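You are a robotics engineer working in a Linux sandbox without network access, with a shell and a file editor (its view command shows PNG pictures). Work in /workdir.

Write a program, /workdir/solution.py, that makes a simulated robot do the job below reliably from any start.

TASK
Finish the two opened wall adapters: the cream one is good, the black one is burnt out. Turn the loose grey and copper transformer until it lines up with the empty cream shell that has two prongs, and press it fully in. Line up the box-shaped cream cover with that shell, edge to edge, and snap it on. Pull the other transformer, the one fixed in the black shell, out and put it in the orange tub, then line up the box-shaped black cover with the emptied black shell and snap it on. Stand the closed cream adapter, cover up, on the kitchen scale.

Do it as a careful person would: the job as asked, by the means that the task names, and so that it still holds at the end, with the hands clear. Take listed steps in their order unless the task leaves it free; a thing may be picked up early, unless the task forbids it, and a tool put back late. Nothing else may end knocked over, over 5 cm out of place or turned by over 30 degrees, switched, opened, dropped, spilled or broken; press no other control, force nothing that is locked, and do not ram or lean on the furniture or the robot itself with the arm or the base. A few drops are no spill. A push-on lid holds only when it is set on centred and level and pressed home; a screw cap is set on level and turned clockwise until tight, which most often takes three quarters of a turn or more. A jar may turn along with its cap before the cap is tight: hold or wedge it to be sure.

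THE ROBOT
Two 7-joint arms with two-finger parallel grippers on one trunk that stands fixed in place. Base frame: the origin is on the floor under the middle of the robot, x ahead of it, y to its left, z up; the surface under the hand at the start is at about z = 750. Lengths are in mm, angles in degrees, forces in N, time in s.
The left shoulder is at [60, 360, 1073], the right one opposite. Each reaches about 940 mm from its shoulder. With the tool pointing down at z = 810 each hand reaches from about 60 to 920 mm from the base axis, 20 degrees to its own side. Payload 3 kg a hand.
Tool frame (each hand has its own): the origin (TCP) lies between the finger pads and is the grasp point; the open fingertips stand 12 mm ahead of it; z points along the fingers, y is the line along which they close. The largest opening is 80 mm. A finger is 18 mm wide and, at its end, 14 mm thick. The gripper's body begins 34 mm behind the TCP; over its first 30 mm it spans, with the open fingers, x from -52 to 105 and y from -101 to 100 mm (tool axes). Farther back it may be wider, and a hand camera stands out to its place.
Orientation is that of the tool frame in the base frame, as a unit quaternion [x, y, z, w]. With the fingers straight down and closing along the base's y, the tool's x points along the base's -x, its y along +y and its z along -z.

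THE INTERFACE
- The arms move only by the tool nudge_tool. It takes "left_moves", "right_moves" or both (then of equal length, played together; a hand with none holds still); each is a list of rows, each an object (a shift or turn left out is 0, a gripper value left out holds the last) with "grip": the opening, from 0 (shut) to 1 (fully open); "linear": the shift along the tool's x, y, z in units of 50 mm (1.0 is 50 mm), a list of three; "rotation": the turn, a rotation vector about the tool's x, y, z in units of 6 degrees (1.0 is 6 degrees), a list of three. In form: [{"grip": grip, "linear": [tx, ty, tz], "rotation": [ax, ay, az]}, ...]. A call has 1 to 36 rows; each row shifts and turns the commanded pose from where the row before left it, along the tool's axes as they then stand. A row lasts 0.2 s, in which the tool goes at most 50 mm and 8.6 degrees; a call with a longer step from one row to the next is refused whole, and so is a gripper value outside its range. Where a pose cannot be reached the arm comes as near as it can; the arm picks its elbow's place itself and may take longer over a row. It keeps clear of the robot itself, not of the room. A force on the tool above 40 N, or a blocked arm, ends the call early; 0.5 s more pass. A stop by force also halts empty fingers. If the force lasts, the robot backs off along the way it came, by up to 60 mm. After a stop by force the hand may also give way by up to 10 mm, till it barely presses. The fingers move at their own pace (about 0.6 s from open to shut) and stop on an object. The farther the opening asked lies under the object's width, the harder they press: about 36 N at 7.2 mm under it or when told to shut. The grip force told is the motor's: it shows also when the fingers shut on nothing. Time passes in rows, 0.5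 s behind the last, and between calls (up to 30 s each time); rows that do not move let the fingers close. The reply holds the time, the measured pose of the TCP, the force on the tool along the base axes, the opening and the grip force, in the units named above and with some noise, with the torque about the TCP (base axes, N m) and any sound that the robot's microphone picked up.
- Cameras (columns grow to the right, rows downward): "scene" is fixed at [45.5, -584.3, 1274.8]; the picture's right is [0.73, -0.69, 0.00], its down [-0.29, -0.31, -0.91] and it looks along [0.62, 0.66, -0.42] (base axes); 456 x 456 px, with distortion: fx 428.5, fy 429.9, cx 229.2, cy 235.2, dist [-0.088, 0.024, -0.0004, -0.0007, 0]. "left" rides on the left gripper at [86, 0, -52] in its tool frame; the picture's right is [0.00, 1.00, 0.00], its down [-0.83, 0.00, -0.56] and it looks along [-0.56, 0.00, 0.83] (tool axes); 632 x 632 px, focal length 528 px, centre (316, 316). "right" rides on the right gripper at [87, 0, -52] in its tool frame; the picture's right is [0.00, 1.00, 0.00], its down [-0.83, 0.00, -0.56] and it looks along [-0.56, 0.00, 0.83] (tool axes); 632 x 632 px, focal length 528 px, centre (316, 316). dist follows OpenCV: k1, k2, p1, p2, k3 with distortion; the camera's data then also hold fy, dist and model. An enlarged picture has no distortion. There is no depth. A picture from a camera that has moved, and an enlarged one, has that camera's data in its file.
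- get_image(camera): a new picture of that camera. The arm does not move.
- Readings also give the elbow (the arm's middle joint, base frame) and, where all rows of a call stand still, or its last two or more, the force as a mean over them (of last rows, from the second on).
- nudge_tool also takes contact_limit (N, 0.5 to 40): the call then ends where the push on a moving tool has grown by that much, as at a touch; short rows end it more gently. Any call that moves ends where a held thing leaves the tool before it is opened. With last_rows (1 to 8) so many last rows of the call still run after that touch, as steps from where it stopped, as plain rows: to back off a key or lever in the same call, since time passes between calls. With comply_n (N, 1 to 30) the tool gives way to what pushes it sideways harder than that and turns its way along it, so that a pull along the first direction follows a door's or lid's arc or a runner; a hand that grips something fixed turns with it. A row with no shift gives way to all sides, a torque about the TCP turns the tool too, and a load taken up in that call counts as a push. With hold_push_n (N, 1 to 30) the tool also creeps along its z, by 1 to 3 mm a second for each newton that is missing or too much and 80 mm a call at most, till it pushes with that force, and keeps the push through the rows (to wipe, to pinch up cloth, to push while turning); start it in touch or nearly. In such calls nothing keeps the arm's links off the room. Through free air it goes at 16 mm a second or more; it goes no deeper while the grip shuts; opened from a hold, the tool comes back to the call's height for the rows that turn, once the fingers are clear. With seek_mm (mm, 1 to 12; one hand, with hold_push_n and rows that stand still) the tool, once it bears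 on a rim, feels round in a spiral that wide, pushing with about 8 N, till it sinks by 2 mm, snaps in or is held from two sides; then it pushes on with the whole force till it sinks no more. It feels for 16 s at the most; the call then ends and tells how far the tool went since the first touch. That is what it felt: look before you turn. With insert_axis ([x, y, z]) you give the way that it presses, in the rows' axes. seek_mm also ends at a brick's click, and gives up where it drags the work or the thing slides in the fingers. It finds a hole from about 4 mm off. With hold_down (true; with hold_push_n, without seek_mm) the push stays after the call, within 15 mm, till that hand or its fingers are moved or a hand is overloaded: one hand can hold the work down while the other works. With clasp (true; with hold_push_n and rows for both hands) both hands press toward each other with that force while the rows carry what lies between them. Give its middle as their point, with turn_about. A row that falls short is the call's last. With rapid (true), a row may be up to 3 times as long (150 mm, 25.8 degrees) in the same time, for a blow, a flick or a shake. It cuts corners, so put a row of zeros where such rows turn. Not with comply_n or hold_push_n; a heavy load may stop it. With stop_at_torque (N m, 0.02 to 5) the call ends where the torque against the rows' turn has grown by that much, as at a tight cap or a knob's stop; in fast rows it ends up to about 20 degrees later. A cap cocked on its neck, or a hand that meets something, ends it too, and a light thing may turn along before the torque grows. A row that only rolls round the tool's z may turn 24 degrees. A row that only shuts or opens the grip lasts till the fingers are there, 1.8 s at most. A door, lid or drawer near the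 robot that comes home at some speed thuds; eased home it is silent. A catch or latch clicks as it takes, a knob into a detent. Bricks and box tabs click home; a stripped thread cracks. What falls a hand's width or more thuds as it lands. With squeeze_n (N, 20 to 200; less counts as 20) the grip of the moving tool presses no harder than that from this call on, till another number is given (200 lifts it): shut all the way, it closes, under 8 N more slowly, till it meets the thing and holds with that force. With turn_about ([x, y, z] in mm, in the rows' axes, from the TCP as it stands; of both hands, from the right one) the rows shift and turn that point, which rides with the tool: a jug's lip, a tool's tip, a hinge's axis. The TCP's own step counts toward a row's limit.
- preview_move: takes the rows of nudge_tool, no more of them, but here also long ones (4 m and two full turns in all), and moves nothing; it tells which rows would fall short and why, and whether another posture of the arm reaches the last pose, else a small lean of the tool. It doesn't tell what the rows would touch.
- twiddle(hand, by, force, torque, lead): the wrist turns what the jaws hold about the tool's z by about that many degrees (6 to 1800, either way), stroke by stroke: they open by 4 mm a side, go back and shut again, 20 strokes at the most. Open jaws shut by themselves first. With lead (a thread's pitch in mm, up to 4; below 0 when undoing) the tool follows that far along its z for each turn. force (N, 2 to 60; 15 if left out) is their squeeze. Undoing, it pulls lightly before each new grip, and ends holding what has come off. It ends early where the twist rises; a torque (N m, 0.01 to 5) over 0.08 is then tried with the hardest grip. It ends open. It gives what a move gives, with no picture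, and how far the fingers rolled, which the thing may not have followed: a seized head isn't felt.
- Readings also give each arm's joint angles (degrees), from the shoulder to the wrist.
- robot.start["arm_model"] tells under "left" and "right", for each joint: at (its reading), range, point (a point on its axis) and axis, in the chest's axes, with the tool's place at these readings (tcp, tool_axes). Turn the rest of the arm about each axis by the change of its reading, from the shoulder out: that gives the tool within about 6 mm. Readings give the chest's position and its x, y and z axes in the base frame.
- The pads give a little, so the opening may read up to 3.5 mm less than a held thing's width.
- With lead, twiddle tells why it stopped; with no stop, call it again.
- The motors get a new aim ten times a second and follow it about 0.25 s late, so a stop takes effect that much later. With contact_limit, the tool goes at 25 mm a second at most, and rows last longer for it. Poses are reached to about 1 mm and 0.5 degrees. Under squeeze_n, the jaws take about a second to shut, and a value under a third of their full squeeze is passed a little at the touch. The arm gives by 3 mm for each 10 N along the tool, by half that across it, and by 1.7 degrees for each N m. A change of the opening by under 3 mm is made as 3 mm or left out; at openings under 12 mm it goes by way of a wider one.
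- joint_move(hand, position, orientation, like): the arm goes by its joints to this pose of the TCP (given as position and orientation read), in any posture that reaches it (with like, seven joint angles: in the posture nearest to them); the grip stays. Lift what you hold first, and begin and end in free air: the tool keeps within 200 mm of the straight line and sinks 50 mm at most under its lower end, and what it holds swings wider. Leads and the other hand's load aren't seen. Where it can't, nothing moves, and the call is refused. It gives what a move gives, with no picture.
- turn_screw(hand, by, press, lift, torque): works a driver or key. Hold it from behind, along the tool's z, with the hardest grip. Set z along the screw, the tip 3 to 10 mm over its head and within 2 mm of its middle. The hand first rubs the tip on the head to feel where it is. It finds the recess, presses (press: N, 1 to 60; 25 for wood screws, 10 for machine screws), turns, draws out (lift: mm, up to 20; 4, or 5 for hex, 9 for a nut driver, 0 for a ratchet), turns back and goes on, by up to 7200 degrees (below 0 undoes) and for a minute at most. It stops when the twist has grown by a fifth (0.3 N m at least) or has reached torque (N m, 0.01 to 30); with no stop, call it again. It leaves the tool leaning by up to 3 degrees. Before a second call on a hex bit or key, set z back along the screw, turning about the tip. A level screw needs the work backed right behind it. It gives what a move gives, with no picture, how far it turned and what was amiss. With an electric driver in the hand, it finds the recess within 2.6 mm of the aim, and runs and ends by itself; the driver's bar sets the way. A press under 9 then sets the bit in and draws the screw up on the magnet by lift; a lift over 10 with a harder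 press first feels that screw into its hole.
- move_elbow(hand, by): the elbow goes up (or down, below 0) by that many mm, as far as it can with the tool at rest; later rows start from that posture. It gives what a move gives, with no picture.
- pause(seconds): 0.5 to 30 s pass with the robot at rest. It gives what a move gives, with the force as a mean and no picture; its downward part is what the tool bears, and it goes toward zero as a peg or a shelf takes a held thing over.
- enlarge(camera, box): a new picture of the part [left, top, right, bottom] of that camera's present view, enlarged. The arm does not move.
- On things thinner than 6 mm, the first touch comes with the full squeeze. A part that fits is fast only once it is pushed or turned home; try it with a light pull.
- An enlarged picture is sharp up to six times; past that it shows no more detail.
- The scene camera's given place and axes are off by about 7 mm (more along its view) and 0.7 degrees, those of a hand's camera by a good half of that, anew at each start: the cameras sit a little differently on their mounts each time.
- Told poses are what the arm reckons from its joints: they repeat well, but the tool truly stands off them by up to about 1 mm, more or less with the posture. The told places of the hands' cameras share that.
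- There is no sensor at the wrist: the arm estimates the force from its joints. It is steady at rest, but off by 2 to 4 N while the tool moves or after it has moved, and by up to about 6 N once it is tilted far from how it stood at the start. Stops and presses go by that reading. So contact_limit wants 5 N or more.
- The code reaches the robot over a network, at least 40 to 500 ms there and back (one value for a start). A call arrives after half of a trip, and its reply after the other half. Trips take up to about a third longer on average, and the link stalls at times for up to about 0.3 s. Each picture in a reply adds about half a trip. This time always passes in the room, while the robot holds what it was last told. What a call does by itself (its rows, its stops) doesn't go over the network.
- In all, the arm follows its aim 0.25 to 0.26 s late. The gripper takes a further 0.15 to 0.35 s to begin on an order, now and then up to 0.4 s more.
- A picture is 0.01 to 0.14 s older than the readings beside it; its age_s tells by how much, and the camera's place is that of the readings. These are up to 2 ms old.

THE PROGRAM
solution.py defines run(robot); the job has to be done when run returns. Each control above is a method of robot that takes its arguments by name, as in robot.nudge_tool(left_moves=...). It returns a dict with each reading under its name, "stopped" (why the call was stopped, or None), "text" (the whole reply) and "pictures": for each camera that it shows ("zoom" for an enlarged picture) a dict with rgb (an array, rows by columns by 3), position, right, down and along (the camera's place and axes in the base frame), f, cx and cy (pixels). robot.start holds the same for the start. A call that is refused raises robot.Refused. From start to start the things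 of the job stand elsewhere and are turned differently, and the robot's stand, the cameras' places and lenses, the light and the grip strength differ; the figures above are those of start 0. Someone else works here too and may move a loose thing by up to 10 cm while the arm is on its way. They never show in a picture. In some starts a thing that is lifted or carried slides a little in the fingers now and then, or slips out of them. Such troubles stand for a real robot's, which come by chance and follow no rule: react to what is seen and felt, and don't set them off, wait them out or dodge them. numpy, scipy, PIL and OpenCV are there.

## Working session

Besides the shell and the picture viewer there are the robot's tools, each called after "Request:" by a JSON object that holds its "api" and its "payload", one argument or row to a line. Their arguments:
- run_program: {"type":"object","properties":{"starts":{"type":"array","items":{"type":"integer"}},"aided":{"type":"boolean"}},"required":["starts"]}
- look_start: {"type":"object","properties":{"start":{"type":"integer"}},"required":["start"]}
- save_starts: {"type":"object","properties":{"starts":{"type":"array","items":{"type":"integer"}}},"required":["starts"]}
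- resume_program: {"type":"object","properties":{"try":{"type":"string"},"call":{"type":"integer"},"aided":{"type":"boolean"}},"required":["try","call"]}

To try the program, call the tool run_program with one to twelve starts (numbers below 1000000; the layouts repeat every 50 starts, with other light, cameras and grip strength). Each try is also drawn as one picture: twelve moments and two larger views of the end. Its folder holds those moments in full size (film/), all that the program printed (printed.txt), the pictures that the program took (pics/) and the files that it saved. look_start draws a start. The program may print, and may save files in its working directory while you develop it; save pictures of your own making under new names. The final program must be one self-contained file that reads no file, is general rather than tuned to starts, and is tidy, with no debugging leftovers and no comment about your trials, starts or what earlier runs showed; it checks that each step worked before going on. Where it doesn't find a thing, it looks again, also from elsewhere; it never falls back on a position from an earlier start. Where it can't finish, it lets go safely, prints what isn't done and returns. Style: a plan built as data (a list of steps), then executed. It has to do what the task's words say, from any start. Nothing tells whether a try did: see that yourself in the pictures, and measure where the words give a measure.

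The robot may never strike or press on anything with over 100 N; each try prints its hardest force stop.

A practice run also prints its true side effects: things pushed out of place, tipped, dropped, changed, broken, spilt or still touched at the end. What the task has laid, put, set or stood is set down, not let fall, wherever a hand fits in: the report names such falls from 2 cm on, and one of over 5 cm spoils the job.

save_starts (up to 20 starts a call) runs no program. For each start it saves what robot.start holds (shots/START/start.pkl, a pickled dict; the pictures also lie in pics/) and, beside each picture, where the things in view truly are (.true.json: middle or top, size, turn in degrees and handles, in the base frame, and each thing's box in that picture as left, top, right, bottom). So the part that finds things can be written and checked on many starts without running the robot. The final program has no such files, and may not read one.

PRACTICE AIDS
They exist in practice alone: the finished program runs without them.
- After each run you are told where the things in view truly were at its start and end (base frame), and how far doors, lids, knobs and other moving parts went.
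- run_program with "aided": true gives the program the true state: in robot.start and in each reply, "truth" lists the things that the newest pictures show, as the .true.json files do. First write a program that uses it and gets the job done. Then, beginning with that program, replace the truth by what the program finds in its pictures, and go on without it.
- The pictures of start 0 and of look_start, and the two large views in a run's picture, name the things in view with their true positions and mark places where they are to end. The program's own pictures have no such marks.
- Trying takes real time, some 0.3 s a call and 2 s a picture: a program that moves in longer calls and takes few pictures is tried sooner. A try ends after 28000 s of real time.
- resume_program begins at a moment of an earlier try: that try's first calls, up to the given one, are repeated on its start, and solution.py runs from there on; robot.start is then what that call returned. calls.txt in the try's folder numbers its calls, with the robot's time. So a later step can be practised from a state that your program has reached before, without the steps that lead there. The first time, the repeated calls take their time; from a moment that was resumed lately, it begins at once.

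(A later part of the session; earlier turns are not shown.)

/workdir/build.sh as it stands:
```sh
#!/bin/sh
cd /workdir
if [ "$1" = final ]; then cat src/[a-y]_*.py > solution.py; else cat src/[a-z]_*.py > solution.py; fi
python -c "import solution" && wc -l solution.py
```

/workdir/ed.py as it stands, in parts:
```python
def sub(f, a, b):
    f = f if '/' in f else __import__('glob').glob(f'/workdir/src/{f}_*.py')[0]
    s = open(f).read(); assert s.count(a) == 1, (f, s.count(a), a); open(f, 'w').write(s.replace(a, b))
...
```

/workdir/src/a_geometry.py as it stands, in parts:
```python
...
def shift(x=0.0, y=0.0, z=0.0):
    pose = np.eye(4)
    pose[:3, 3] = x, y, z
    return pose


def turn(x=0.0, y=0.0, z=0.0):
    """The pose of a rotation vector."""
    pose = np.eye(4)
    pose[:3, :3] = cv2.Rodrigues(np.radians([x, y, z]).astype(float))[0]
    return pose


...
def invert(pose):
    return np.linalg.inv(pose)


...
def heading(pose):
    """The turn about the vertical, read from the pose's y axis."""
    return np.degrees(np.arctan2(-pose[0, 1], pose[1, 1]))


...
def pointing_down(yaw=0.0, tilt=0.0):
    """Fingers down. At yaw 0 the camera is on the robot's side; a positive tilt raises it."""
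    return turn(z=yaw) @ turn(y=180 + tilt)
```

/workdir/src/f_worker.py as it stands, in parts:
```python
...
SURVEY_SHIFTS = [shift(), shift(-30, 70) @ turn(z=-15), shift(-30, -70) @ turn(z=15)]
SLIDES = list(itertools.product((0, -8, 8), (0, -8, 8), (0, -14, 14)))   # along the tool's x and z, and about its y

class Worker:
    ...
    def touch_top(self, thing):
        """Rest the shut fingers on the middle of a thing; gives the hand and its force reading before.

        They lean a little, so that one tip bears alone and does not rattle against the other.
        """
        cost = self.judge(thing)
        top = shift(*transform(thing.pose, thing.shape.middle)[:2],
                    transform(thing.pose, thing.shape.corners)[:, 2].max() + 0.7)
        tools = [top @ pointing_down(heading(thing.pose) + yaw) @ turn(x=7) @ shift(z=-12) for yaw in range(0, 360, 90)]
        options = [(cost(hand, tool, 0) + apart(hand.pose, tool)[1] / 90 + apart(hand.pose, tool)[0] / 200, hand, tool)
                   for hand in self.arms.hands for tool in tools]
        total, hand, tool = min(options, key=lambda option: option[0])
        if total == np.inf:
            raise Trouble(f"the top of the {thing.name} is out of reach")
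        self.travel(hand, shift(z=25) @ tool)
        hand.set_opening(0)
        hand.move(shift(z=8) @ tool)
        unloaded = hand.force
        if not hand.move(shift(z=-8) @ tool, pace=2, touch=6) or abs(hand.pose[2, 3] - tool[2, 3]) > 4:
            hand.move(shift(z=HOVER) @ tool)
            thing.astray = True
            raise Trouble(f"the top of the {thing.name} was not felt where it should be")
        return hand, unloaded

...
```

```bash
cd /workdir; cat src/g_job.py src/z_dev.py; cat faults.py; cat t38.py t39.py t29.py; cat ed.py lg.sh
```

```text
# ------------------------------------------------------------------------------------------ job

def identify(views, names, others):
    """Share the best matches out among the named things, so that no two claim the same object."""
    matches = sorted([(match, row) for row, thing in enumerate(map(new_thing, names))
                      for match in search(views, thing.shape, shift(z=TABLE), others)
                      if match.worth() >= thing.enough], key=lambda pair: -pair[0].worth())
    sites, claims = [], {}
    for match, row in matches:
        column = next((i for i, site in enumerate(sites) if within(site, match.pose, 40, 181)), len(sites))
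        sites[column:column + 1] = sites[column:column + 1] or [match.pose]
        claims.setdefault((row, column), match)
    scores = np.zeros((len(names), len(sites)))
    for key, match in claims.items():
        scores[key] = match.worth()
    return {names[row]: claims[row, column].pose
            for row, column in zip(*linear_sum_assignment(scores, maximize=True)) if (row, column) in claims}


def find_things(worker, groups):
    """Find each group of things in turn in pictures of the whole bench."""
    bench = worker.bench
    bench.things.clear()
    worker.survey_views = list(worker.survey())
    for names in groups:
        found = identify([view for _, view in worker.survey_views], names, bench.others())
        for name in names:
            if name not in found:
                raise Trouble(f"the {name} is not to be seen")
            bench.add(name, found[name])


def map_bench(worker):
    """With the cameras checked, measure the things again in the first pictures, and map the clutter."""
    bench = worker.bench
    for hand, view in worker.survey_views:
        view.remount(hand.mount)
    for thing in bench.things.values():
        matches = [examine_both_ways(view, thing.shape, thing.pose, bench.others(thing), ranges=(12.0, 12.0, 5.0))
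                   for _, view in worker.survey_views]
        best = max(matches, key=Match.worth)
        if best.score > thing.enough and best.visible > 0.5:
            thing.pose = best.pose
    for _, view in worker.survey_views:
        bench.note_clutter(view)
    loose = [thing.pose[:2, 3] for thing in bench.things.values() if thing.loose]
    bench.work_area = cv2.convexHull(np.array(loose, np.float32))


# Distance, wrist roll, tilt and sideways shift of the views that check a camera.
STANDS = [(170, -70, 0, 0), (300, -10, 25, -105), (300, -10, 25, 105), (230, 50, -10, 0), (160, 110, 10, 0),
          (220, 170, 20, 0)]


def check_camera(worker, hand, thing):
    """Learn how a hand's camera sits on its mount, from all round one thing."""
    hand, thing = getattr(worker.arms, hand), worker.bench.things[thing]
    hand.mount = np.eye(4)
    worker.find(thing)
    point = thing.pose[:3, 3] + [0, 0, 25]
    poses = [hand.facing(point, *stand) @ shift(y=aside) for *stand, aside in STANDS]
    views = [worker.view_from(hand, pose) for pose in poses if hand.strain(pose) < 6]
    mount, pose, misfit = calibrated(views, thing.shape, thing.pose, worker.bench.others(thing))
    if misfit > 1.0 or not within(mount, np.eye(4), 20, 2):
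        raise Trouble(f"the pictures of the {thing.name} do not agree")
    hand.mount, thing.pose = mount, pose


def snap_on(worker, part, base, seat, lead_in, whole):
    """Set a part on its seat, check that it lies true, and press it until it snaps."""
    bench = worker.bench

    def snapped():
        return "snap" in worker.arms.sounds

    if whole not in bench.things:
        part, base = bench.things[part], bench.things[base]
        if not snapped():
            part, base = worker.standing(part.name), worker.standing(base.name)
            worker.carry(part, Goal([(0, seat)], base, lead_in))
            if not within(part.pose, base.pose @ seat, 4.5, 3.5):
                raise Trouble(f"the {part.name} does not lie true on the {base.name}")
            miss = (base.pose @ seat - part.pose)[:2, 3]
            worker.press(part, miss * (np.linalg.norm(miss) > 1.3), snapped)
        if not snapped():
            part.astray = True
            raise Trouble(f"the {part.name} did not snap home")
        bench.join(whole, part, base, seat)
    worker.find(bench.things[whole])


HOLDING = Grasp(shift(0, -14, 17) @ pointing_down(90, -28), 62, 80)   # both in the open adapter's frame
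PULLING = Grasp(shift(0, 10, 39) @ pointing_down(90, 55), 45, 64)
OFF_SEAT = shift(2, -7)


def pulling_costs(worker, adapter, poses):
    """How hard it is, at each pose of the adapter, for one hand to hold its shell while the other pulls."""
    cost = worker.judge(adapter)
    return [sum(cost(hand, pose @ grasp.hold, grasp.opening)
                for hand, grasp in zip(worker.arms.hands, (HOLDING, PULLING))) for pose in poses]


def pulling_places(worker, adapter):
    spots = [(0, adapter.pose[:3, 3])] + [(2 + extra, point) for extra, point in worker.bench.open_spots(adapter)]
    places = [(extra + abs(yaw + 55) / 30, shift(*point[:2], TABLE) @ turn(z=yaw))
              for extra, point in spots for yaw in range(-55, 0, 15)]
    costs = pulling_costs(worker, adapter, [pose for _, pose in places])
    return [(extra + cost, pose) for (extra, pose), cost in zip(places, costs) if cost < np.inf]


def pull_apart(worker, adapter):
    """Hold the shell down with one hand, pull the transformer out of its seat, and rest it beside that."""
    holder, puller = worker.arms.hands
    if not worker.close_on(holder, adapter, HOLDING):
        raise Trouble(f"the {adapter.name} has moved")
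    standing = adapter.pose
    try:
        if not worker.close_on(puller, adapter, PULLING):
            raise Trouble(f"the {adapter.name} has moved")
        unloaded, slack = holder.force[2], puller.force[2]
        holder.move(shift(z=-4) @ holder.pose, touch=30)
        for _ in range(20):
            if "pop" in worker.arms.sounds or slack - puller.force[2] > 33:
                break
            if holder.force[2] - unloaded < 29:
                holder.move(shift(z=-1) @ holder.pose, touch=30)
            puller.move(shift(z=1.2) @ puller.pose, touch=30)
        if "pop" not in worker.arms.sounds:
            raise Trouble("the transformer did not come loose")
        beside = standing @ OFF_SEAT @ puller.hold
        puller.move(shift(z=6) @ beside, touch=15)
        puller.move(shift(z=-6) @ beside, pace=2, touch=6)
    finally:
        for hand in (puller, holder):
            if hand.load:
                worker.withdraw(hand)
        adapter.pose = standing


def pull_out(worker, whole, part, base):
    """Stand the open adapter where both hands reach it, and pull its transformer loose."""
    bench = worker.bench
    if whole in bench.things:
        adapter = bench.things[whole]
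        if "pop" not in worker.arms.sounds:
            worker.find(adapter)
            worker.standing(whole)
            if not (-60 < heading(adapter.pose) < 0 and pulling_costs(worker, adapter, [adapter.pose])[0] < 16):
                worker.carry(adapter, Goal(pulling_places(worker, adapter)))
            pull_apart(worker, adapter)
        bench.split(adapter, new_thing(part), new_thing(base), OFF_SEAT @ TRANSFORMER_SEAT)
    worker.find(bench.things[part])


def put_in_tub(worker, thing, tub):
    """Set a thing on a free part of the tub's floor."""
    bench = worker.bench
    thing, tub = bench.things[thing], bench.things[tub]

    def inside():
        x, y, z = transform(invert(tub.pose) @ thing.pose, thing.shape.middle)
        return abs(x) < 70 and abs(y) < 87 and z < 50

    if thing.astray:
        worker.find(thing)
    bench.note_clutter(worker.find(tub))
    graspable = worker.way_costs(thing, [(0, thing.pose)], worker.ways(thing)).min() < np.inf
    if graspable or not inside():
        footprint = np.array(list(itertools.product(range(-36, 37, 4), range(-36, 37, 4), [0])), float)
        spots = [shift(x, y, TUB_FLOOR) for x in (-30, -15, 0, 15, 30) for y in (-45, -22, 0, 22, 45)]
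        costs = [80 * under(bench.clutter, transform(tub.pose @ spot, footprint)).mean()
                 + np.linalg.norm(spot[:2, 3]) / 40 for spot in spots]
        worker.carry(thing, Goal([(cost, spot @ turn(z=yaw) @ thing.rest) for cost, spot in zip(costs, spots)
                                  for yaw in range(0, 360, 90)], tub))
        worker.find(tub)
    if not inside():
        raise Trouble(f"the {thing.name} is not in the {tub.name}")


def put_back(worker, thing):
    """Return a thing to where it stood before it was worked on."""
    thing = worker.standing(thing)
    if not within(thing.pose, thing.home, 20, 12):
        worker.carry(thing, Goal([(0, thing.home)]))
    if not within(thing.pose, thing.home, 20, 12):
        raise Trouble(f"the {thing.name} is not back in its place")


def weigh(worker, thing, scale):
    """Stand a thing on the middle of the scale's pan, away from the end that shows the figures."""
    thing, scale = worker.standing(thing), worker.bench.things[scale]

    def on_pan():
        view = worker.find(scale)
        here, opposite = (busyness(view, scale.pose @ turn(z=yaw) @ SCALE_DISPLAY, range(-25, 26), range(-10, 11))
                          for yaw in (0, 180))
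        if opposite > here + 0.04:
            scale.pose = scale.pose @ turn(z=180)
        return not thing.tipped and within(thing.pose, scale.pose @ SCALE_PAN, 20, 181)

    if not on_pan():
        worker.carry(thing, Goal([(0, SCALE_PAN @ turn(z=yaw)) for yaw in range(0, 360, 15)], scale))
        if not on_pan():
            raise Trouble(f"the {thing.name} is not on the middle of the {scale.name}")


def clear_hands(worker):
    for hand in worker.arms.hands:
        worker.rest(hand)


@dataclass(frozen=True)
class Step:
    words: str
    action: object
    arguments: dict = field(default_factory=dict)


PLAN = [
    Step("find the things", find_things, dict(groups=[
        ["tub", "scale", "open black adapter", "loose transformer", "cream cover", "cream shell"], ["black cover"]])),
    Step("check the left camera", check_camera, dict(hand="left", thing="black cover")),
    Step("check the right camera", check_camera, dict(hand="right", thing="cream cover")),
    Step("map the bench", map_bench),
    Step("press the loose transformer into the cream shell", snap_on,
         dict(part="loose transformer", base="cream shell", seat=TRANSFORMER_SEAT, lead_in=(1.8, -2.5), whole="open cream adapter")),
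    Step("snap the cream cover on", snap_on,
         dict(part="cream cover", base="open cream adapter", seat=COVER_SEAT, lead_in=(-1.5, 1.0), whole="cream adapter")),
    Step("pull the transformer out of the black shell", pull_out,
         dict(whole="open black adapter", part="burnt transformer", base="black shell")),
    Step("put that transformer in the orange tub", put_in_tub, dict(thing="burnt transformer", tub="tub")),
    Step("snap the black cover on", snap_on,
         dict(part="black cover", base="black shell", seat=COVER_SEAT, lead_in=(0, 0), whole="black adapter")),
    Step("stand the black adapter as it stood", put_back, dict(thing="black adapter")),
    Step("stand the cream adapter on the scale", weigh, dict(thing="cream adapter", scale="scale")),
    Step("take the hands away", clear_hands),
]
ATTEMPTS = 8


def perform(worker, step):
    """Try one step; gives the steps that have to be done in its stead, none if it has worked."""
    try:
        worker.free_hands()
        step.action(worker, **step.arguments)
        remaining = []
    except Trouble as trouble:
        print(f"Trouble ({step.words}): {trouble}.")
        remaining = [step]
    broken = worker.note_breakup()
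    if broken:
        remaining = [earlier for earlier in PLAN if earlier.arguments.get("whole") == broken] + [step]
    if remaining != [step]:
        worker.arms.sounds = ""
    return remaining


def let_go(worker):
    """Lower anything still held until it rests, release it, and take the hands away."""
    for hand in worker.arms.hands:
        try:
            if hand.load:
                worker.let_down(hand)
            if hand.cramped:
                hand.unwind()
            worker.rest(hand)
        except Trouble as trouble:
            print(f"Trouble (let go): {trouble}.")


def run(robot):
    worker, pending, tries = Worker(robot), list(PLAN), Counter()
    while pending and tries[pending[0].words] < ATTEMPTS:
        tries[pending[0].words] += 1
        pending[:1] = perform(worker, pending[0])
    if pending:
        let_go(worker)
        print("Not done: " + "; ".join(step.words for step in pending) + ".")
    else:
        print("All steps are done.")


# ================================ development hooks (not in the final program)
import pickle as _pk, time as _tm, traceback as _tb, builtins as _bi
_log = None; _S = dict(n=0, pic=0, truth=None, W=None, t=0)
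def L(*a):
    _bi.print('[%d]' % _S['n'], *a, file=_log, flush=True)
def _f(p):
    return '(%.1f %.1f %.1f y%.1f l%.1f)' % (*p[:3, 3], heading(p), min(lean(p), 180 - lean(p)))
def _truth_pose(thing):
    n = thing.name; o = []
    for x in _S['truth'] or []:
        if 'centre' not in x or 'yaw' not in x: continue
        P = shift(*x['centre']) @ turn(z=x['yaw'])
        if 'transformer' in n and x['name'] == 'adapter transformer': o.append((P @ shift(3, -8, -19), x['tilt']))
        elif 'cover' in n and x['name'] == 'adapter cover': o.append((P @ shift(z=-15), x['tilt']))
        elif ('shell' in n or 'adapter' in n) and x['name'] == 'wall adapter': o.append((P @ shift(8, -6.5, -11), x['tilt']))
        elif n == 'tub' and x['name'] == 'copper tub': o.append((P @ shift(z=-32), x['tilt']))
        elif n == 'scale' and x['name'] == 'kitchen scale': o.append((P @ shift(z=-9), x['tilt']))
    if not o: return ''
    if thing.tipped:
        m = transform(thing.pose, thing.shape.middle)
        return 'TRUE ' + str([(x['centre'], x['yaw'], x['tilt']) for x in _S['truth'] if 'adapter' in x['name'] and 'centre' in x and np.linalg.norm(m - x['centre']) < 40]) + ' mid %s' % m.round(1)
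    P, t = min(o, key=lambda q: apart(q[0], thing.pose)[0]); e = invert(P) @ thing.pose
    return 'ERR(%.1f %.1f %.1f y%.1f) tilt%s' % (*e[:3, 3], heading(e), t)
_call = Arms.call
def call(self, control, **kw):
    r = _call(self, control, **kw); _S['n'] += 1
    if control == 'get_image': _S['truth'] = r.get('truth')
    else:
        _S['t'] = r.get('time')
        ex = [l[:170] for l in r['text'].split('\n') if not l.startswith(('left_', 'right_', 'time', 'chest')) and 'joints allow' not in l and 'so far' not in l]
        h = self.left if 'left_moves' in kw else self.right; rows = kw.get(h.name + '_moves', [])
        L('   ', h.name[0], len(rows), kw.get('contact_limit', ''), _f(h.pose), 'F', h.force.round(1).tolist(), 'w', h.opening, 'j7', r[h.name + '_joint angles'][6], ex or '')
    return r
Arms.call = call
_look = Hand.look
def look(self):
    v = _look(self); _S['pic'] += 1; v.number = _S['pic']
    _pk.dump(dict(rgb=v.rgb.astype(np.uint8), focal=v.focal, centre=v.centre, told=v.told, tool=v.tool, opening=v.opening, mount=self.mount, truth=_S['truth'], hand=self.name,
                  things={n: t.pose for n, t in _S['W'].bench.things.items()}, load=self.load and self.load.name), open('v%03d.pkl' % v.number, 'wb'))
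    L('  look', self.name, 'v%03d' % v.number)
    return v
Hand.look = look
_examine = examine; _scores = []
def examine(*a, **k):
    m = _examine(*a, **k); _scores.append('%.2f/%.1f' % (m.score, m.visible)); return m
_rec = Worker.recognise
def recognise(self, view, thing, *a, **k):
    _scores.clear(); t = _tm.time(); before = thing.pose; ok = _rec(self, view, thing, *a, **k)
    L('  REC v%03d' % view.number, thing.name, ok, _f(thing.pose), 'moved %.1f %.1f' % apart(before, thing.pose), _truth_pose(thing), ' '.join(_scores[:12]), '%.1fs' % (_tm.time() - t)); return ok
Worker.recognise = recognise
_any = Worker.recognise_anyhow
def recognise_anyhow(self, views, thing):
    _scores.clear(); t = _tm.time(); ok = _any(self, views, thing)
    L('  ANY', [v.number for v in views], thing.name, ok, _f(thing.pose), 'side', thing.shape.side_down(thing.pose), 'lean %.0f' % lean(thing.pose), 'propped', thing.propped, _truth_pose(thing), ' '.join(sorted(_scores)[::-1][:5]), 'flat', _scores[-1:], '%.1fs' % (_tm.time() - t)); return ok
Worker.recognise_anyhow = recognise_anyhow
_chk = Worker.check_load
def check_load(self, hand, view):
    _scores.clear(); before = hand.load.pose; thing = hand.load
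    try: return _chk(self, hand, view)
    finally:
        e = invert(before) @ thing.pose
        L('  LOAD v%03d' % view.number, thing.name, 'change', e[:3, 3].round(1), rotation_vector(e).round(1), _truth_pose(thing), ' '.join(_scores[:12]))
Worker.check_load = check_load
_cal = calibrated
def calibrated(*a):
    r = _cal(*a); L('  CAL', len(a[0]), r[0][:3, 3].round(1), rotation_vector(r[0]).round(2), _f(r[1]), 'misfit %.2f' % r[2]); return r
_ident = identify
def identify(*a):
    t = _tm.time(); r = _ident(*a); L('  IDENT', {n: _f(p) for n, p in r.items()}, '%.1fs' % (_tm.time() - t)); return r
def print(*a):
    L('PRINT', *a); _bi.print(*a)
_perform = perform
def perform(worker, step):
    _S['W'] = worker; L('STEP', step.words, 't', _S['t'], 'cpu %.0f' % _tm.process_time())
    _pk.dump(worker.bench.clutter, open('clutter.pkl', 'wb'))
    return _perform(worker, step)
_run = run
def run(robot):
    global _log
    _log = open('log.txt', 'w'); t = _tm.time()
    try: _run(robot)
    except Exception:
        L(_tb.format_exc()); raise
    _bi.print('calls', _S['n'], 'pics', _S['pic'], 'robot s', _S['t'], 'real s', round(_tm.time() - t))

# ---- practice only: let go of a carried thing now and then, to exercise the recovery
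import random as _rnd
_command = Hand.command; _F = dict(n=0, last=-99)
def command(self, rows, **options):
    if (self.load and not self.arms.other(self).load and 'linear' in rows[0] and not options and len(rows) >= 2 and _F['n'] < 3
            and self.load.pose[2, 3] > TABLE + 28 and _S['n'] - _F['last'] > 40 and _rnd.random() < 0.2):
        _F['n'] += 1; _F['last'] = _S['n']
        k = max(1, int(len(rows) * (_rnd.uniform(0.8, 1.05) if _rnd.random() < 0.6 else _rnd.random())))
        _command(self, rows[:k])
        L('PRINT FAULT', self.load and self.load.name, _f(self.load.pose)); _bi.print('FAULT', self.load.name, _f(self.load.pose))
        self.arms.call('nudge_tool', **{f'{self.name}_moves': [{'grip': min(1, (self.opening + 6) / 80)}]})
        self.arms.call('nudge_tool', **{f'{self.name}_moves': [{'grip': 0}]})
        return _command(self, [{'grip': 0}])
    return _command(self, rows, **options)
Hand.command = command
import re,glob,sys
for f in sorted(glob.glob(f'/workdir/runs/{sys.argv[1]}_*/log.txt')):
    L=open(f).read().split('\n'); out=[]
    for i,l in enumerate(L):
        if 'heard' in l and 'snap' in l.split('heard')[1]:
            k=0
            while re.search(r' 1 30 ',L[i-k]): k+=1
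            F=eval(re.search(r'F (\[.*?\])',l)[1]); out.append('%d:%.0fN'%(k,F[2]))
    print(f.split('/')[-2][4:],out,end=' | ')
import re,glob,sys,numpy as np
for f in sorted(glob.glob(f'/workdir/runs/{sys.argv[1]}_*/log.txt')):
    L=open(f).read().split('\n')
    i=next((i for i,l in enumerate(L) if 'heard' in l and 'snap' in l.split('heard')[1]),None)
    if i is None: continue
    k=0
    while re.search(r' 1 30 ',L[i-k]): k+=1
    rec=next(l for l in L[i::-1] if 'REC' in l and 'loose transformer True' in l)
    T=[float(x) for x in re.search(r'True \((\S+) (\S+) (\S+) y(\S+) ',rec).groups()]
    P=lambda l:[float(x) for x in re.search(r'\((\S+) (\S+) (\S+) y(\S+) ',l).groups()]
    a=P(L[i-k+2]); F=eval(re.search(r'F (\[.*?\])',L[i])[1])
    c,s=np.cos(np.radians(a[3])),np.sin(np.radians(a[3]))
    print(f.split('/')[-2][4:].ljust(8),'stage',k,'relyaw %4.0f'%((a[3]-T[3]+180)%360-180),'z %.1f'%a[2],'F tool x %.1f y %.1f z %.0f'%(-(c*F[0]+s*F[1]),-s*F[0]+c*F[1],F[2]),re.search(r'ERR\(.*?\)',rec)[0])
import glob,re
for f in sorted(glob.glob('runs/02[2-6]*/log.txt')+glob.glob('runs/03[2-9]*/log.txt')):
    step=''
    for l in open(f):
        if 'STEP' in l: step=l.split('STEP')[1][:28]
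        m=re.search(r'passed its limit at (\d+) N',l)
        if m: print(f[5:-8],l.split()[0],step,m[1],'snap' if 'snap' in l else '', re.search(r' w \S+',l)[0], l.split()[2:4])
def sub(f, a, b):
    f = f if '/' in f else __import__('glob').glob(f'/workdir/src/{f}_*.py')[0]
    s = open(f).read(); assert s.count(a) == 1, (f, s.count(a), a); open(f, 'w').write(s.replace(a, b))
def between(f, a, b, new):
    """Replace from the start of a up to the start of b."""
    f = __import__('glob').glob(f'/workdir/src/{f}_*.py')[0]
    s = open(f).read(); assert s.count(a) == 1, (f, s.count(a), a)
    i = s.index(a); j = s.index(b, i + 1) if b else len(s)
    open(f, 'w').write(s[:i] + new + s[j:])
#!/bin/sh
# log without the motion lines
grep -v '^\[[0-9]*\]     \|  look ' /workdir/runs/$1/log.txt | cut -c1-${2:-190}
```

```bash
cd /workdir; cp -r src src_v5; python - <<'E'
from ed import *
sub('f','''        tools = [top @ pointing_down(heading(thing.pose) + yaw) @ turn(x=7) @ shift(z=-12) for yaw in range(0, 360, 90)]
''','''        tools = [top @ pointing_down(heading(thing.pose) + yaw) @ invert(FINGERTIP) for yaw in range(0, 360, 90)]
''')
sub('f','''SLIDES = list(''','''FINGERTIP = shift(0, 9, 12) @ turn(x=-7)   # the edge of the shut fingers that presses, in the tool frame
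SLIDES = list(''')
E
./build.sh; python t38.py 037; echo; python t39.py 037; ls runs | tail -30
```

```text
1878 solution.py
start10 ['12:33N', '5:18N', '6:20N'] | start12 ['6:20N', '4:12N', '5:20N'] | start16 ['14:33N', '4:16N', '5:17N'] | start2 ['12:30N', '5:14N', '7:24N'] | start20 ['11:33N', '5:18N', '6:23N'] | start26 ['7:26N', '4:15N', '5:22N'] | start31 ['16:31N', '5:17N', '6:23N'] | start33 ['5:17N', '5:16N', '5:14N'] | start36 ['16:30N', '6:20N', '5:18N'] | start39 ['17:33N', '3:10N', '4:15N'] | start6 ['5:16N', '4:11N', '5:16N'] | start7 ['3:12N', '4:12N', '5:16N'] | 
start10  stage 12 relyaw   90 z 805.3 F tool x 3.3 y -1.1 z 33 ERR(-0.8 2.2 -1.0 y0.3)
start12  stage 6 relyaw   90 z 805.6 F tool x 1.7 y 0.4 z 20 ERR(-1.2 -0.2 -1.0 y-0.0)
start16  stage 14 relyaw  -90 z 805.3 F tool x -5.5 y 2.4 z 33 ERR(1.0 -0.1 -1.0 y0.0)
start2   stage 12 relyaw  -90 z 805.6 F tool x 2.5 y 5.6 z 30 ERR(0.4 -1.5 -1.0 y0.5)
start20  stage 11 relyaw  -90 z 806.9 F tool x -1.8 y 8.6 z 33 ERR(0.1 0.4 -1.0 y-0.3)
start26  stage 7 relyaw   90 z 805.6 F tool x 1.3 y 2.8 z 26 ERR(0.2 0.2 -1.0 y-0.3)
start31  stage 16 relyaw  -90 z 805.3 F tool x -7.9 y 1.0 z 31 ERR(-1.1 0.0 -1.0 y-0.0)
start33  stage 5 relyaw  -90 z 805.5 F tool x 3.4 y -0.9 z 17 ERR(0.0 -0.2 -1.0 y-0.2)
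start36  stage 16 relyaw   90 z 805.7 F tool x -6.2 y 0.6 z 30 ERR(0.8 1.3 -1.0 y-0.3)
start39  stage 17 relyaw   -0 z 805.9 F tool x -1.4 y 7.2 z 33 ERR(-0.1 0.4 -1.0 y0.3)
start6   stage 5 relyaw   90 z 805.6 F tool x 0.2 y 2.3 z 16 ERR(0.4 0.6 -1.0 y-0.5)
start7   stage 3 relyaw   90 z 805.9 F tool x -2.7 y 0.3 z 12 ERR(0.6 1.0 -1.0 y-0.2)
035_start26
035_start31
035_start33
035_start36
035_start6
035_start7
036_start10
036_start12
036_start16
036_start2
036_start20
036_start26
036_start31
036_start33
036_start36
036_start39
036_start6
036_start7
037_start10
037_start12
037_start16
037_start2
037_start20
037_start26
037_start31
037_start33
037_start36
037_start39
037_start6
037_start7
```

Request:
{"api": "run_program", "payload": {
  "starts": [10,12,16,2,20,26,31,33,36,39,6,7],
  "aided": true
}}

```text
start 10: the program ran to its end; ended at 435 s after 267 calls; force stops 1, the hardest at 58 N; side effects: none; picture: runs/038_start10/film.png
truly, at the start (base frame, mm): adapter transformer middle [570.0, -69.0, 769.0], turned -112.0 degrees; cream adapter shell top [380.0, -40.0, 753.0], turned -55.0 degrees; wall adapter middle [381.0, -30.0, 761.0], turned -55.0 degrees; adapter transformer middle [508.0, 73.0, 772.0], turned -90.0 degrees; copper tub middle [730.0, 310.0, 782.0], turned -88.0 degrees; wall adapter middle [507.0, 78.0, 761.0], turned -90.0 degrees; kitchen scale pan top [738.0, 100.0, 768.0], turned -90.0 degrees; adapter cover middle [500.0, 220.0, 765.0], turned -90.0 degrees; bundled power cord middle [668.0, -102.0, 763.0], turned -90.0 degrees; cord strain relief middle [819.0, -47.0, 818.0], turned -81.0 degrees; adapter cover middle [520.0, -320.0, 765.0], turned -90.0 degrees; power lead middle [764.0, -51.0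, 767.0]; inner power wire middle [856.0, -50.0, 820.0]; gold cable connector middle [773.0, -322.0, 756.0], turned -167.0 degrees; kitchen scale tare button middle [634.0, 45.0, 769.0], slid to -0.0 (shut 0.0, open 2.0); antenna cable end middle [810.0, -305.0, 761.0]
truly, at the end (base frame, mm): cream adapter shell top [738.0, 98.0, 771.0], turned -30.0 degrees; wall adapter middle [735.0, 108.0, 779.0], turned -30.0 degrees; adapter transformer middle [705.0, 316.0, 773.0], turned 2.0 degrees; copper tub middle [730.0, 310.0, 782.0], turned -88.0 degrees; wall adapter middle [507.0, 78.0, 761.0], turned -89.0 degrees; kitchen scale pan top [738.0, 100.0, 768.0], turned -90.0 degrees; boards tub middle [734.0, 500.0, 782.0], turned -92.0 degrees
truly, parts that move: kitchen scale tare button slides from 0 (shut) to 2 (open) mm: -0 at the start, -0 to -0 on the way, -0 at the end
All steps are done.
calls 267 pics 56 robot s 435.0 real s 830

start 12: the program ran to its end; ended at 409 s after 262 calls; force stops 0; side effects: none; picture: runs/038_start12/film.png
truly, at the start (base frame, mm): adapter transformer middle [578.0, -234.0, 769.0], turned -31.0 degrees; cream adapter shell top [537.0, -491.0, 753.0], turned 172.0 degrees; wall adapter middle [544.0, -499.0, 761.0], turned 172.0 degrees; adapter transformer middle [558.0, 23.0, 772.0], turned -90.0 degrees; copper tub middle [780.0, 260.0, 782.0], turned -88.0 degrees; wall adapter middle [557.0, 28.0, 761.0], turned -90.0 degrees; kitchen scale pan top [788.0, 50.0, 768.0], turned -90.0 degrees; adapter cover middle [570.0, -370.0, 765.0], turned -90.0 degrees; adapter cover middle [550.0, 170.0, 765.0], turned -90.0 degrees; kitchen scale tare button middle [684.0, -5.0, 769.0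], slid to -0.0 (shut 0.0, open 2.0); kitchen scale middle [770.0, 50.0, 759.0], turned -90.0 degrees; small copper coil middle [820.0, 290.0, 760.0], turned -90.0 degrees; bundled power cord middle [718.0, -152.0, 763.0], turned -90.0 degrees
truly, at the end (base frame, mm): cream adapter shell top [787.0, 48.0, 771.0], turned 135.0 degrees; wall adapter middle [788.0, 38.0, 779.0], turned 135.0 degrees; adapter transformer middle [755.0, 266.0, 773.0], turned 2.0 degrees; copper tub middle [780.0, 260.0, 782.0], turned -88.0 degrees; wall adapter middle [557.0, 29.0, 761.0], turned -90.0 degrees; kitchen scale pan top [788.0, 50.0, 768.0], turned -90.0 degrees
truly, parts that move: kitchen scale tare button slides from 0 (shut) to 2 (open) mm: -0 at the start, -0 to -0 on the way, -0 at the end
All steps are done.
calls 262 pics 56 robot s 408.9 real s 819

start 16: the program ran to its end; ended at 613 s after 298 calls; force stops 0; side effects: none; picture: runs/038_start16/film.png
truly, at the start (base frame, mm): adapter transformer middle [253.0, -213.0, 769.0], turned -80.0 degrees; cream adapter shell top [312.0, -77.0, 753.0], turned 11.0 degrees; wall adapter middle [303.0, -72.0, 761.0], turned 11.0 degrees; adapter transformer middle [408.0, 73.0, 772.0], turned -90.0 degrees; copper tub middle [630.0, 310.0, 782.0], turned -88.0 degrees; wall adapter middle [407.0, 78.0, 761.0], turned -90.0 degrees; kitchen scale pan top [638.0, 100.0, 768.0], turned -90.0 degrees; bundled power cord middle [568.0, -102.0, 763.0], turned -90.0 degrees; adapter cover middle [420.0, -320.0, 765.0], turned -90.0 degrees; small copper coil middle [670.0, 340.0, 760.0], turned -90.0 degrees; gold cable connector middle [673.0, -322.0, 756.0], turned -167.0 degrees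; antenna cable end middle [710.0, -305.0, 761.0]; cord strain relief middle [719.0, -47.0, 818.0], turned -81.0 degrees; kitchen scale middle [620.0, 100.0, 759.0], turned -90.0 degrees; adapter cover middle [400.0, 220.0, 765.0], turned -90.0 degrees; antenna lead middle [757.0, -296.0, 774.0]
truly, at the end (base frame, mm): wall adapter middle [629.0, 97.0, 779.0], turned 45.0 degrees; adapter transformer middle [602.0, 314.0, 776.0], turned -169.0 degrees; copper tub middle [630.0, 310.0, 782.0], turned -88.0 degrees; wall adapter middle [406.0, 78.0, 761.0], turned -90.0 degrees; boards tub middle [634.0, 500.0, 782.0], turned -92.0 degrees; small circuit board middle [670.0, 500.0, 761.0], turned -78.0 degrees; small copper coil middle [670.0, 340.0, 760.0], turned -90.0 degrees; gold cable connector middle [673.0, -322.0, 756.0], turned -167.0 degrees
truly, parts that move: kitchen scale tare button slides from 0 (shut) to 2 (open) mm: -0 at the start, -0 to -0 on the way, -0 at the end
Trouble (press the loose transformer into the cream shell): the loose transformer slipped out of the fingers.
Trouble (put that transformer in the orange tub): the burnt transformer slipped out of the fingers.
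All steps are done.
calls 298 pics 66 robot s 612.5 real s 1081

start 2: the program ran to its end; ended at 454 s after 285 calls; force stops 0; side effects: none; picture: runs/038_start2/film.png
truly, at the start (base frame, mm): adapter transformer middle [494.0, 26.0, 769.0], turned 61.0 degrees; cream adapter shell top [723.0, -378.0, 753.0], turned -178.0 degrees; wall adapter middle [731.0, -384.0, 761.0], turned -178.0 degrees; adapter transformer middle [608.0, 23.0, 772.0], turned -90.0 degrees; copper tub middle [830.0, 260.0, 782.0], turned -88.0 degrees; wall adapter middle [607.0, 28.0, 761.0], turned -90.0 degrees; kitchen scale pan top [838.0, 50.0, 768.0], turned -90.0 degrees; adapter cover middle [600.0, 170.0, 765.0], turned -90.0 degrees; small copper coil middle [870.0, 290.0, 760.0], turned -90.0 degrees; kitchen scale tare button middle [734.0, -5.0, 769.0], slid to -0.0 (shut 0.0, open 2.0); kitchen scale middle [820.0, 50.0, 759.0], turned -90.0 degrees; adapter cover middle [620.0, -370.0, 765.0], turned -90.0 degrees; boards tub middle [834.0, 450.0, 782.0], turned -92.0 degrees; small circuit board middle [870.0, 450.0, 761.0], turned -78.0 degrees
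truly, at the end (base frame, mm): cream adapter shell top [838.0, 49.0, 771.0], turned -120.0 degrees; wall adapter middle [847.0, 52.0, 779.0], turned -120.0 degrees; adapter transformer middle [806.0, 267.0, 773.0], turned 2.0 degrees; copper tub middle [830.0, 260.0, 782.0], turned -88.0 degrees; wall adapter middle [607.0, 28.0, 761.0], turned -90.0 degrees; kitchen scale pan top [838.0, 50.0, 768.0], turned -90.0 degrees
truly, parts that move: kitchen scale tare button slides from 0 (shut) to 2 (open) mm: -0 at the start, -0 to -0 on the way, -0 at the end
All steps are done.
calls 285 pics 59 robot s 454.2 real s 856

start 20: the program ran to its end; ended at 611 s after 325 calls; force stops 1, the hardest at 40 N; side effects: none; picture: runs/038_start20/film.png
truly, at the start (base frame, mm): adapter transformer middle [480.0, -311.0, 769.0], turned 56.0 degrees; cream adapter shell top [720.0, -268.0, 753.0], turned -159.0 degrees; wall adapter middle [730.0, -271.0, 761.0], turned -159.0 degrees; adapter transformer middle [608.0, 73.0, 772.0], turned -90.0 degrees; copper tub middle [830.0, 310.0, 782.0], turned -88.0 degrees; wall adapter middle [607.0, 78.0, 761.0], turned -90.0 degrees; kitchen scale pan top [838.0, 100.0, 768.0], turned -90.0 degrees; adapter cover middle [600.0, 220.0, 765.0], turned -90.0 degrees; adapter cover middle [620.0, -320.0, 765.0], turned -90.0 degrees; kitchen scale tare button middle [734.0, 45.0, 769.0], slid to -0.0 (shut 0.0, open 2.0); kitchen scale middle [820.0, 100.0, 759.0], turned -90.0 degrees
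truly, at the end (base frame, mm): cream adapter shell top [840.0, 101.0, 771.0], turned -119.0 degrees; wall adapter middle [849.0, 105.0, 779.0], turned -119.0 degrees; adapter transformer middle [806.0, 317.0, 773.0], turned 2.0 degrees; copper tub middle [830.0, 310.0, 782.0], turned -88.0 degrees; wall adapter middle [607.0, 77.0, 761.0], turned -90.0 degrees; kitchen scale pan top [838.0, 100.0, 768.0], turned -90.0 degrees
truly, parts that move: kitchen scale tare button slides from 0 (shut) to 2 (open) mm: -0 at the start, -0 to -0 on the way, -0 at the end
Trouble (put that transformer in the orange tub): the burnt transformer slipped out of the fingers.
Trouble (put that transformer in the orange tub): the burnt transformer slipped out of the fingers.
All steps are done.
calls 325 pics 70 robot s 610.7 real s 1049

start 26: the program ran to its end; ended at 397 s after 262 calls; force stops 1, the hardest at 40 N; side effects: none; picture: runs/038_start26/film.png
truly, at the start (base frame, mm): adapter transformer middle [360.0, -49.0, 769.0], turned 3.0 degrees; cream adapter shell top [466.0, -210.0, 753.0], turned 22.0 degrees; wall adapter middle [456.0, -207.0, 761.0], turned 22.0 degrees; adapter transformer middle [408.0, 73.0, 772.0], turned -90.0 degrees; copper tub middle [854.0, 410.0, 782.0], turned -179.0 degrees; wall adapter middle [407.0, 78.0, 761.0], turned -90.0 degrees; kitchen scale pan top [638.0, 100.0, 768.0], turned -90.0 degrees; boards tub middle [634.0, 500.0, 782.0], turned -92.0 degrees; small circuit board middle [670.0, 500.0, 761.0], turned -78.0 degrees; kitchen scale middle [620.0, 100.0, 759.0], turned -90.0 degrees; adapter cover middle [400.0, 220.0, 765.0], turned -90.0 degrees; bundled power cord middle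 [568.0, -102.0, 763.0], turned -90.0 degrees; cord strain relief middle [719.0, -47.0, 818.0], turned -81.0 degrees; slim hard drive middle [844.0, 171.0, 788.0], turned 47.0 degrees; adapter cover middle [420.0, -320.0, 765.0], turned -90.0 degrees; inner power wire middle [756.0, -50.0, 820.0]
truly, at the end (base frame, mm): cream adapter shell top [639.0, 103.0, 771.0], turned 44.0 degrees; wall adapter middle [629.0, 102.0, 779.0], turned 44.0 degrees; adapter transformer middle [836.0, 417.0, 773.0], turned 2.0 degrees; copper tub middle [854.0, 410.0, 782.0], turned -179.0 degrees; wall adapter middle [405.0, 79.0, 761.0], turned -89.0 degrees; kitchen scale pan top [638.0, 100.0, 768.0], turned -90.0 degrees; boards tub middle [634.0, 500.0, 782.0], turned -92.0 degrees; wire tub middle [638.0, 690.0, 782.0], turned -89.0 degrees; gold cable connector middle [673.0, -322.0, 756.0], turned -167.0 degrees
truly, parts that move: kitchen scale tare button slides from 0 (shut) to 2 (open) mm: -0 at the start, -0 to -0 on the way, -0 at the end
All steps are done.
calls 262 pics 57 robot s 397.1 real s 809

start 31: the program ran to its end; ended at 542 s after 262 calls; force stops 0; side effects: none; picture: runs/038_start31/film.png
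truly, at the start (base frame, mm): adapter transformer middle [546.0, -77.0, 769.0], turned -124.0 degrees; cream adapter shell top [473.0, -269.0, 753.0], turned 138.0 degrees; wall adapter middle [475.0, -279.0, 761.0], turned 138.0 degrees; adapter transformer middle [608.0, 73.0, 772.0], turned -90.0 degrees; copper tub middle [830.0, 310.0, 782.0], turned -88.0 degrees; wall adapter middle [607.0, 78.0, 761.0], turned -90.0 degrees; kitchen scale pan top [838.0, 100.0, 768.0], turned -90.0 degrees; adapter cover middle [600.0, 220.0, 765.0], turned -90.0 degrees; adapter cover middle [620.0, -320.0, 765.0], turned -90.0 degrees; kitchen scale tare button middle [734.0, 45.0, 769.0], slid to -0.0 (shut 0.0, open 2.0); kitchen scale middle [820.0, 100.0, 759.0], turned -90.0 degrees
truly, at the end (base frame, mm): cream adapter shell top [836.0, 101.0, 771.0], turned -119.0 degrees; wall adapter middle [845.0, 105.0, 779.0], turned -119.0 degrees; adapter transformer middle [805.0, 316.0, 773.0], turned 2.0 degrees; copper tub middle [830.0, 310.0, 782.0], turned -88.0 degrees; wall adapter middle [607.0, 78.0, 761.0], turned -90.0 degrees
truly, parts that move: kitchen scale tare button slides from 0 (shut) to 2 (open) mm: -0 at the start, -0 to -0 on the way, -0 at the end
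Trouble (pull the transformer out of the black shell): the open black adapter slipped out of the fingers.
All steps are done.
calls 262 pics 57 robot s 541.9 real s 907

start 33: the program ran to its end; ended at 598 s after 339 calls; force stops 0; side effects: none; picture: runs/038_start33/film.png
truly, at the start (base frame, mm): adapter transformer middle [479.0, -17.0, 769.0], turned 60.0 degrees; cream adapter shell top [499.0, -361.0, 753.0], turned 151.0 degrees; wall adapter middle [503.0, -371.0, 761.0], turned 151.0 degrees; adapter transformer middle [608.0, 23.0, 772.0], turned -90.0 degrees; copper tub middle [614.0, 322.0, 782.0], turned -177.0 degrees; wall adapter middle [607.0, 28.0, 761.0], turned -90.0 degrees; kitchen scale pan top [838.0, 50.0, 768.0], turned -90.0 degrees; adapter cover middle [600.0, 170.0, 765.0], turned -90.0 degrees; adapter cover middle [620.0, -370.0, 765.0], turned -90.0 degrees; small copper coil middle [645.0, 283.0, 760.0], turned -179.0 degrees; kitchen scale tare button middle [734.0, -5.0, 769.0], slid to -0.0 (shut 0.0, open 2.0); kitchen scale middle [820.0, 50.0, 759.0], turned -90.0 degrees
truly, at the end (base frame, mm): cream adapter shell top [837.0, 50.0, 771.0], turned -118.0 degrees; wall adapter middle [847.0, 54.0, 779.0], turned -118.0 degrees; adapter transformer middle [609.0, 351.0, 773.0], turned 3.0 degrees; copper tub middle [614.0, 322.0, 782.0], turned -177.0 degrees; wall adapter middle [605.0, 31.0, 761.0], turned -90.0 degrees; kitchen scale pan top [838.0, 50.0, 768.0], turned -90.0 degrees
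truly, parts that move: kitchen scale tare button slides from 0 (shut) to 2 (open) mm: -0 at the start, -0 to -0 on the way, -0 at the end
Trouble (snap the black cover on): the fingers did not get hold of the black cover.
Trouble (snap the black cover on): the black cover does not lie true on the black shell.
All steps are done.
calls 339 pics 70 robot s 597.8 real s 1017

start 36: the program ran to its end; ended at 537 s after 305 calls; force stops 1, the hardest at 40 N; side effects: none; picture: runs/038_start36/film.png
truly, at the start (base frame, mm): adapter transformer middle [591.0, -222.0, 769.0], turned -130.0 degrees; cream adapter shell top [689.0, -263.0, 753.0], turned -94.0 degrees; wall adapter middle [696.0, -256.0, 761.0], turned -94.0 degrees; adapter transformer middle [558.0, 73.0, 772.0], turned -90.0 degrees; copper tub middle [780.0, 310.0, 782.0], turned -88.0 degrees; wall adapter middle [557.0, 78.0, 761.0], turned -90.0 degrees; kitchen scale pan top [788.0, 100.0, 768.0], turned -90.0 degrees; adapter cover middle [550.0, 220.0, 765.0], turned -90.0 degrees; adapter cover middle [570.0, -320.0, 765.0], turned -90.0 degrees; kitchen scale tare button middle [684.0, 45.0, 769.0], slid to -0.0 (shut 0.0, open 2.0); kitchen scale middle [770.0, 100.0, 759.0], turned -90.0 degrees; bundled power cord middle [718.0, -102.0, 763.0], turned -90.0 degrees
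truly, at the end (base frame, mm): cream adapter shell top [786.0, 101.0, 771.0], turned -60.0 degrees; wall adapter middle [787.0, 111.0, 779.0], turned -60.0 degrees; adapter transformer middle [755.0, 317.0, 773.0], turned 2.0 degrees; copper tub middle [780.0, 310.0, 782.0], turned -88.0 degrees; wall adapter middle [556.0, 79.0, 761.0], turned -89.0 degrees; kitchen scale pan top [788.0, 100.0, 768.0], turned -90.0 degrees
truly, parts that move: kitchen scale tare button slides from 0 (shut) to 2 (open) mm: -0 at the start, -0 to -0 on the way, -0 at the end
Trouble (put that transformer in the orange tub): the burnt transformer slipped out of the fingers.
Trouble (snap the black cover on): the black cover slipped out of the fingers.
All steps are done.
calls 305 pics 65 robot s 536.7 real s 980

start 39: the program ran to its end; ended at 443 s after 265 calls; force stops 0; side effects: none; picture: runs/038_start39/film.png
truly, at the start (base frame, mm): adapter transformer middle [492.0, -149.0, 769.0], turned -168.0 degrees; cream adapter shell top [371.0, -223.0, 753.0], turned 13.0 degrees; wall adapter middle [362.0, -219.0, 761.0], turned 13.0 degrees; adapter transformer middle [458.0, 123.0, 772.0], turned -90.0 degrees; copper tub middle [612.0, 338.0, 782.0], turned 93.0 degrees; wall adapter middle [457.0, 128.0, 761.0], turned -90.0 degrees; kitchen scale pan top [688.0, 150.0, 768.0], turned -90.0 degrees; adapter cover middle [470.0, -270.0, 765.0], turned -90.0 degrees; small copper coil middle [572.0, 307.0, 760.0], turned 91.0 degrees; kitchen scale middle [670.0, 150.0, 759.0], turned -90.0 degrees; bundled power cord middle [618.0, -52.0, 763.0], turned -90.0 degrees; gold cable connector middle [723.0, -272.0, 756.0], turned -167.0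 degrees; antenna cable end middle [760.0, -255.0, 761.0]; kitchen scale tare button middle [584.0, 95.0, 769.0], slid to -0.0 (shut 0.0, open 2.0); adapter cover middle [450.0, 270.0, 765.0], turned -90.0 degrees; antenna lead middle [807.0, -246.0, 774.0]
truly, at the end (base frame, mm): cream adapter shell top [687.0, 148.0, 771.0], turned 60.0 degrees; wall adapter middle [678.0, 145.0, 779.0], turned 60.0 degrees; adapter transformer middle [630.0, 346.0, 773.0], turned 3.0 degrees; copper tub middle [612.0, 338.0, 782.0], turned 93.0 degrees; wall adapter middle [457.0, 127.0, 761.0], turned -90.0 degrees; kitchen scale pan top [688.0, 150.0, 768.0], turned -90.0 degrees; small copper coil middle [572.0, 307.0, 760.0], turned 91.0 degrees; boards tub middle [684.0, 550.0, 782.0], turned -92.0 degrees; adapter cover middle [451.0, 119.0, 787.0], turned -90.0 degrees
truly, parts that move: kitchen scale tare button slides from 0 (shut) to 2 (open) mm: -0 at the start, -0 to -0 on the way, -0 at the end
All steps are done.
calls 265 pics 56 robot s 443.4 real s 818

start 6: the program ran to its end; ended at 453 s after 265 calls; force stops 0; side effects: none; picture: runs/038_start6/film.png
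truly, at the start (base frame, mm): adapter transformer middle [791.0, -183.0, 769.0], turned 112.0 degrees; cream adapter shell top [482.0, -150.0, 753.0], turned 18.0 degrees; wall adapter middle [472.0, -146.0, 761.0], turned 18.0 degrees; adapter transformer middle [608.0, 123.0, 772.0], turned -90.0 degrees; copper tub middle [831.0, 333.0, 782.0], turned 90.0 degrees; wall adapter middle [607.0, 128.0, 761.0], turned -90.0 degrees; kitchen scale pan top [838.0, 150.0, 768.0], turned -90.0 degrees; adapter cover middle [620.0, -270.0, 765.0], turned -90.0 degrees; adapter cover middle [600.0, 270.0, 765.0], turned -90.0 degrees; bundled power cord middle [768.0, -53.0, 763.0], turned -90.0 degrees
truly, at the end (base frame, mm): cream adapter shell top [839.0, 149.0, 771.0], turned 60.0 degrees; wall adapter middle [829.0, 145.0, 779.0], turned 60.0 degrees; adapter transformer middle [806.0, 370.0, 773.0], turned 0.0 degrees; copper tub middle [831.0, 333.0, 782.0], turned 90.0 degrees; wall adapter middle [607.0, 128.0, 761.0], turned -91.0 degrees; kitchen scale pan top [838.0, 150.0, 768.0], turned -90.0 degrees
truly, parts that move: kitchen scale tare button slides from 0 (shut) to 2 (open) mm: -0 at the start, -0 to -0 on the way, -0 at the end
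All steps are done.
calls 265 pics 56 robot s 452.8 real s 865

start 7: the program ran to its end; ended at 448 s after 265 calls; force stops 0; side effects: none; picture: runs/038_start7/film.png
truly, at the start (base frame, mm): adapter transformer middle [666.0, -282.0, 769.0], turned -22.0 degrees; cream adapter shell top [441.0, -75.0, 753.0], turned 89.0 degrees; wall adapter middle [434.0, -83.0, 761.0], turned 89.0 degrees; adapter transformer middle [558.0, 73.0, 772.0], turned -90.0 degrees; copper tub middle [780.0, 310.0, 782.0], turned -88.0 degrees; wall adapter middle [557.0, 78.0, 761.0], turned -90.0 degrees; kitchen scale pan top [788.0, 100.0, 768.0], turned -90.0 degrees; adapter cover middle [550.0, 220.0, 765.0], turned -90.0 degrees; adapter cover middle [570.0, -320.0, 765.0], turned -90.0 degrees; kitchen scale tare button middle [684.0, 45.0, 769.0], slid to -0.0 (shut 0.0, open 2.0); bundled power cord middle [718.0, -102.0, 763.0], turned -90.0 degrees; small copper coil middle [820.0, 340.0, 760.0], turned -90.0 degrees; kitchen scale middle [770.0, 100.0, 759.0], turned -90.0 degrees; boards tub middle [784.0, 500.0, 782.0], turned -92.0 degrees
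truly, at the end (base frame, mm): cream adapter shell top [787.0, 100.0, 771.0], turned 120.0 degrees; wall adapter middle [785.0, 90.0, 779.0], turned 120.0 degrees; adapter transformer middle [755.0, 316.0, 773.0], turned 2.0 degrees; copper tub middle [780.0, 310.0, 782.0], turned -88.0 degrees; wall adapter middle [556.0, 77.0, 761.0], turned -90.0 degrees
truly, parts that move: kitchen scale tare button slides from 0 (shut) to 2 (open) mm: -0 at the start, -0 to -0 on the way, -0 at the end
All steps are done.
calls 265 pics 56 robot s 448.1 real s 849
```

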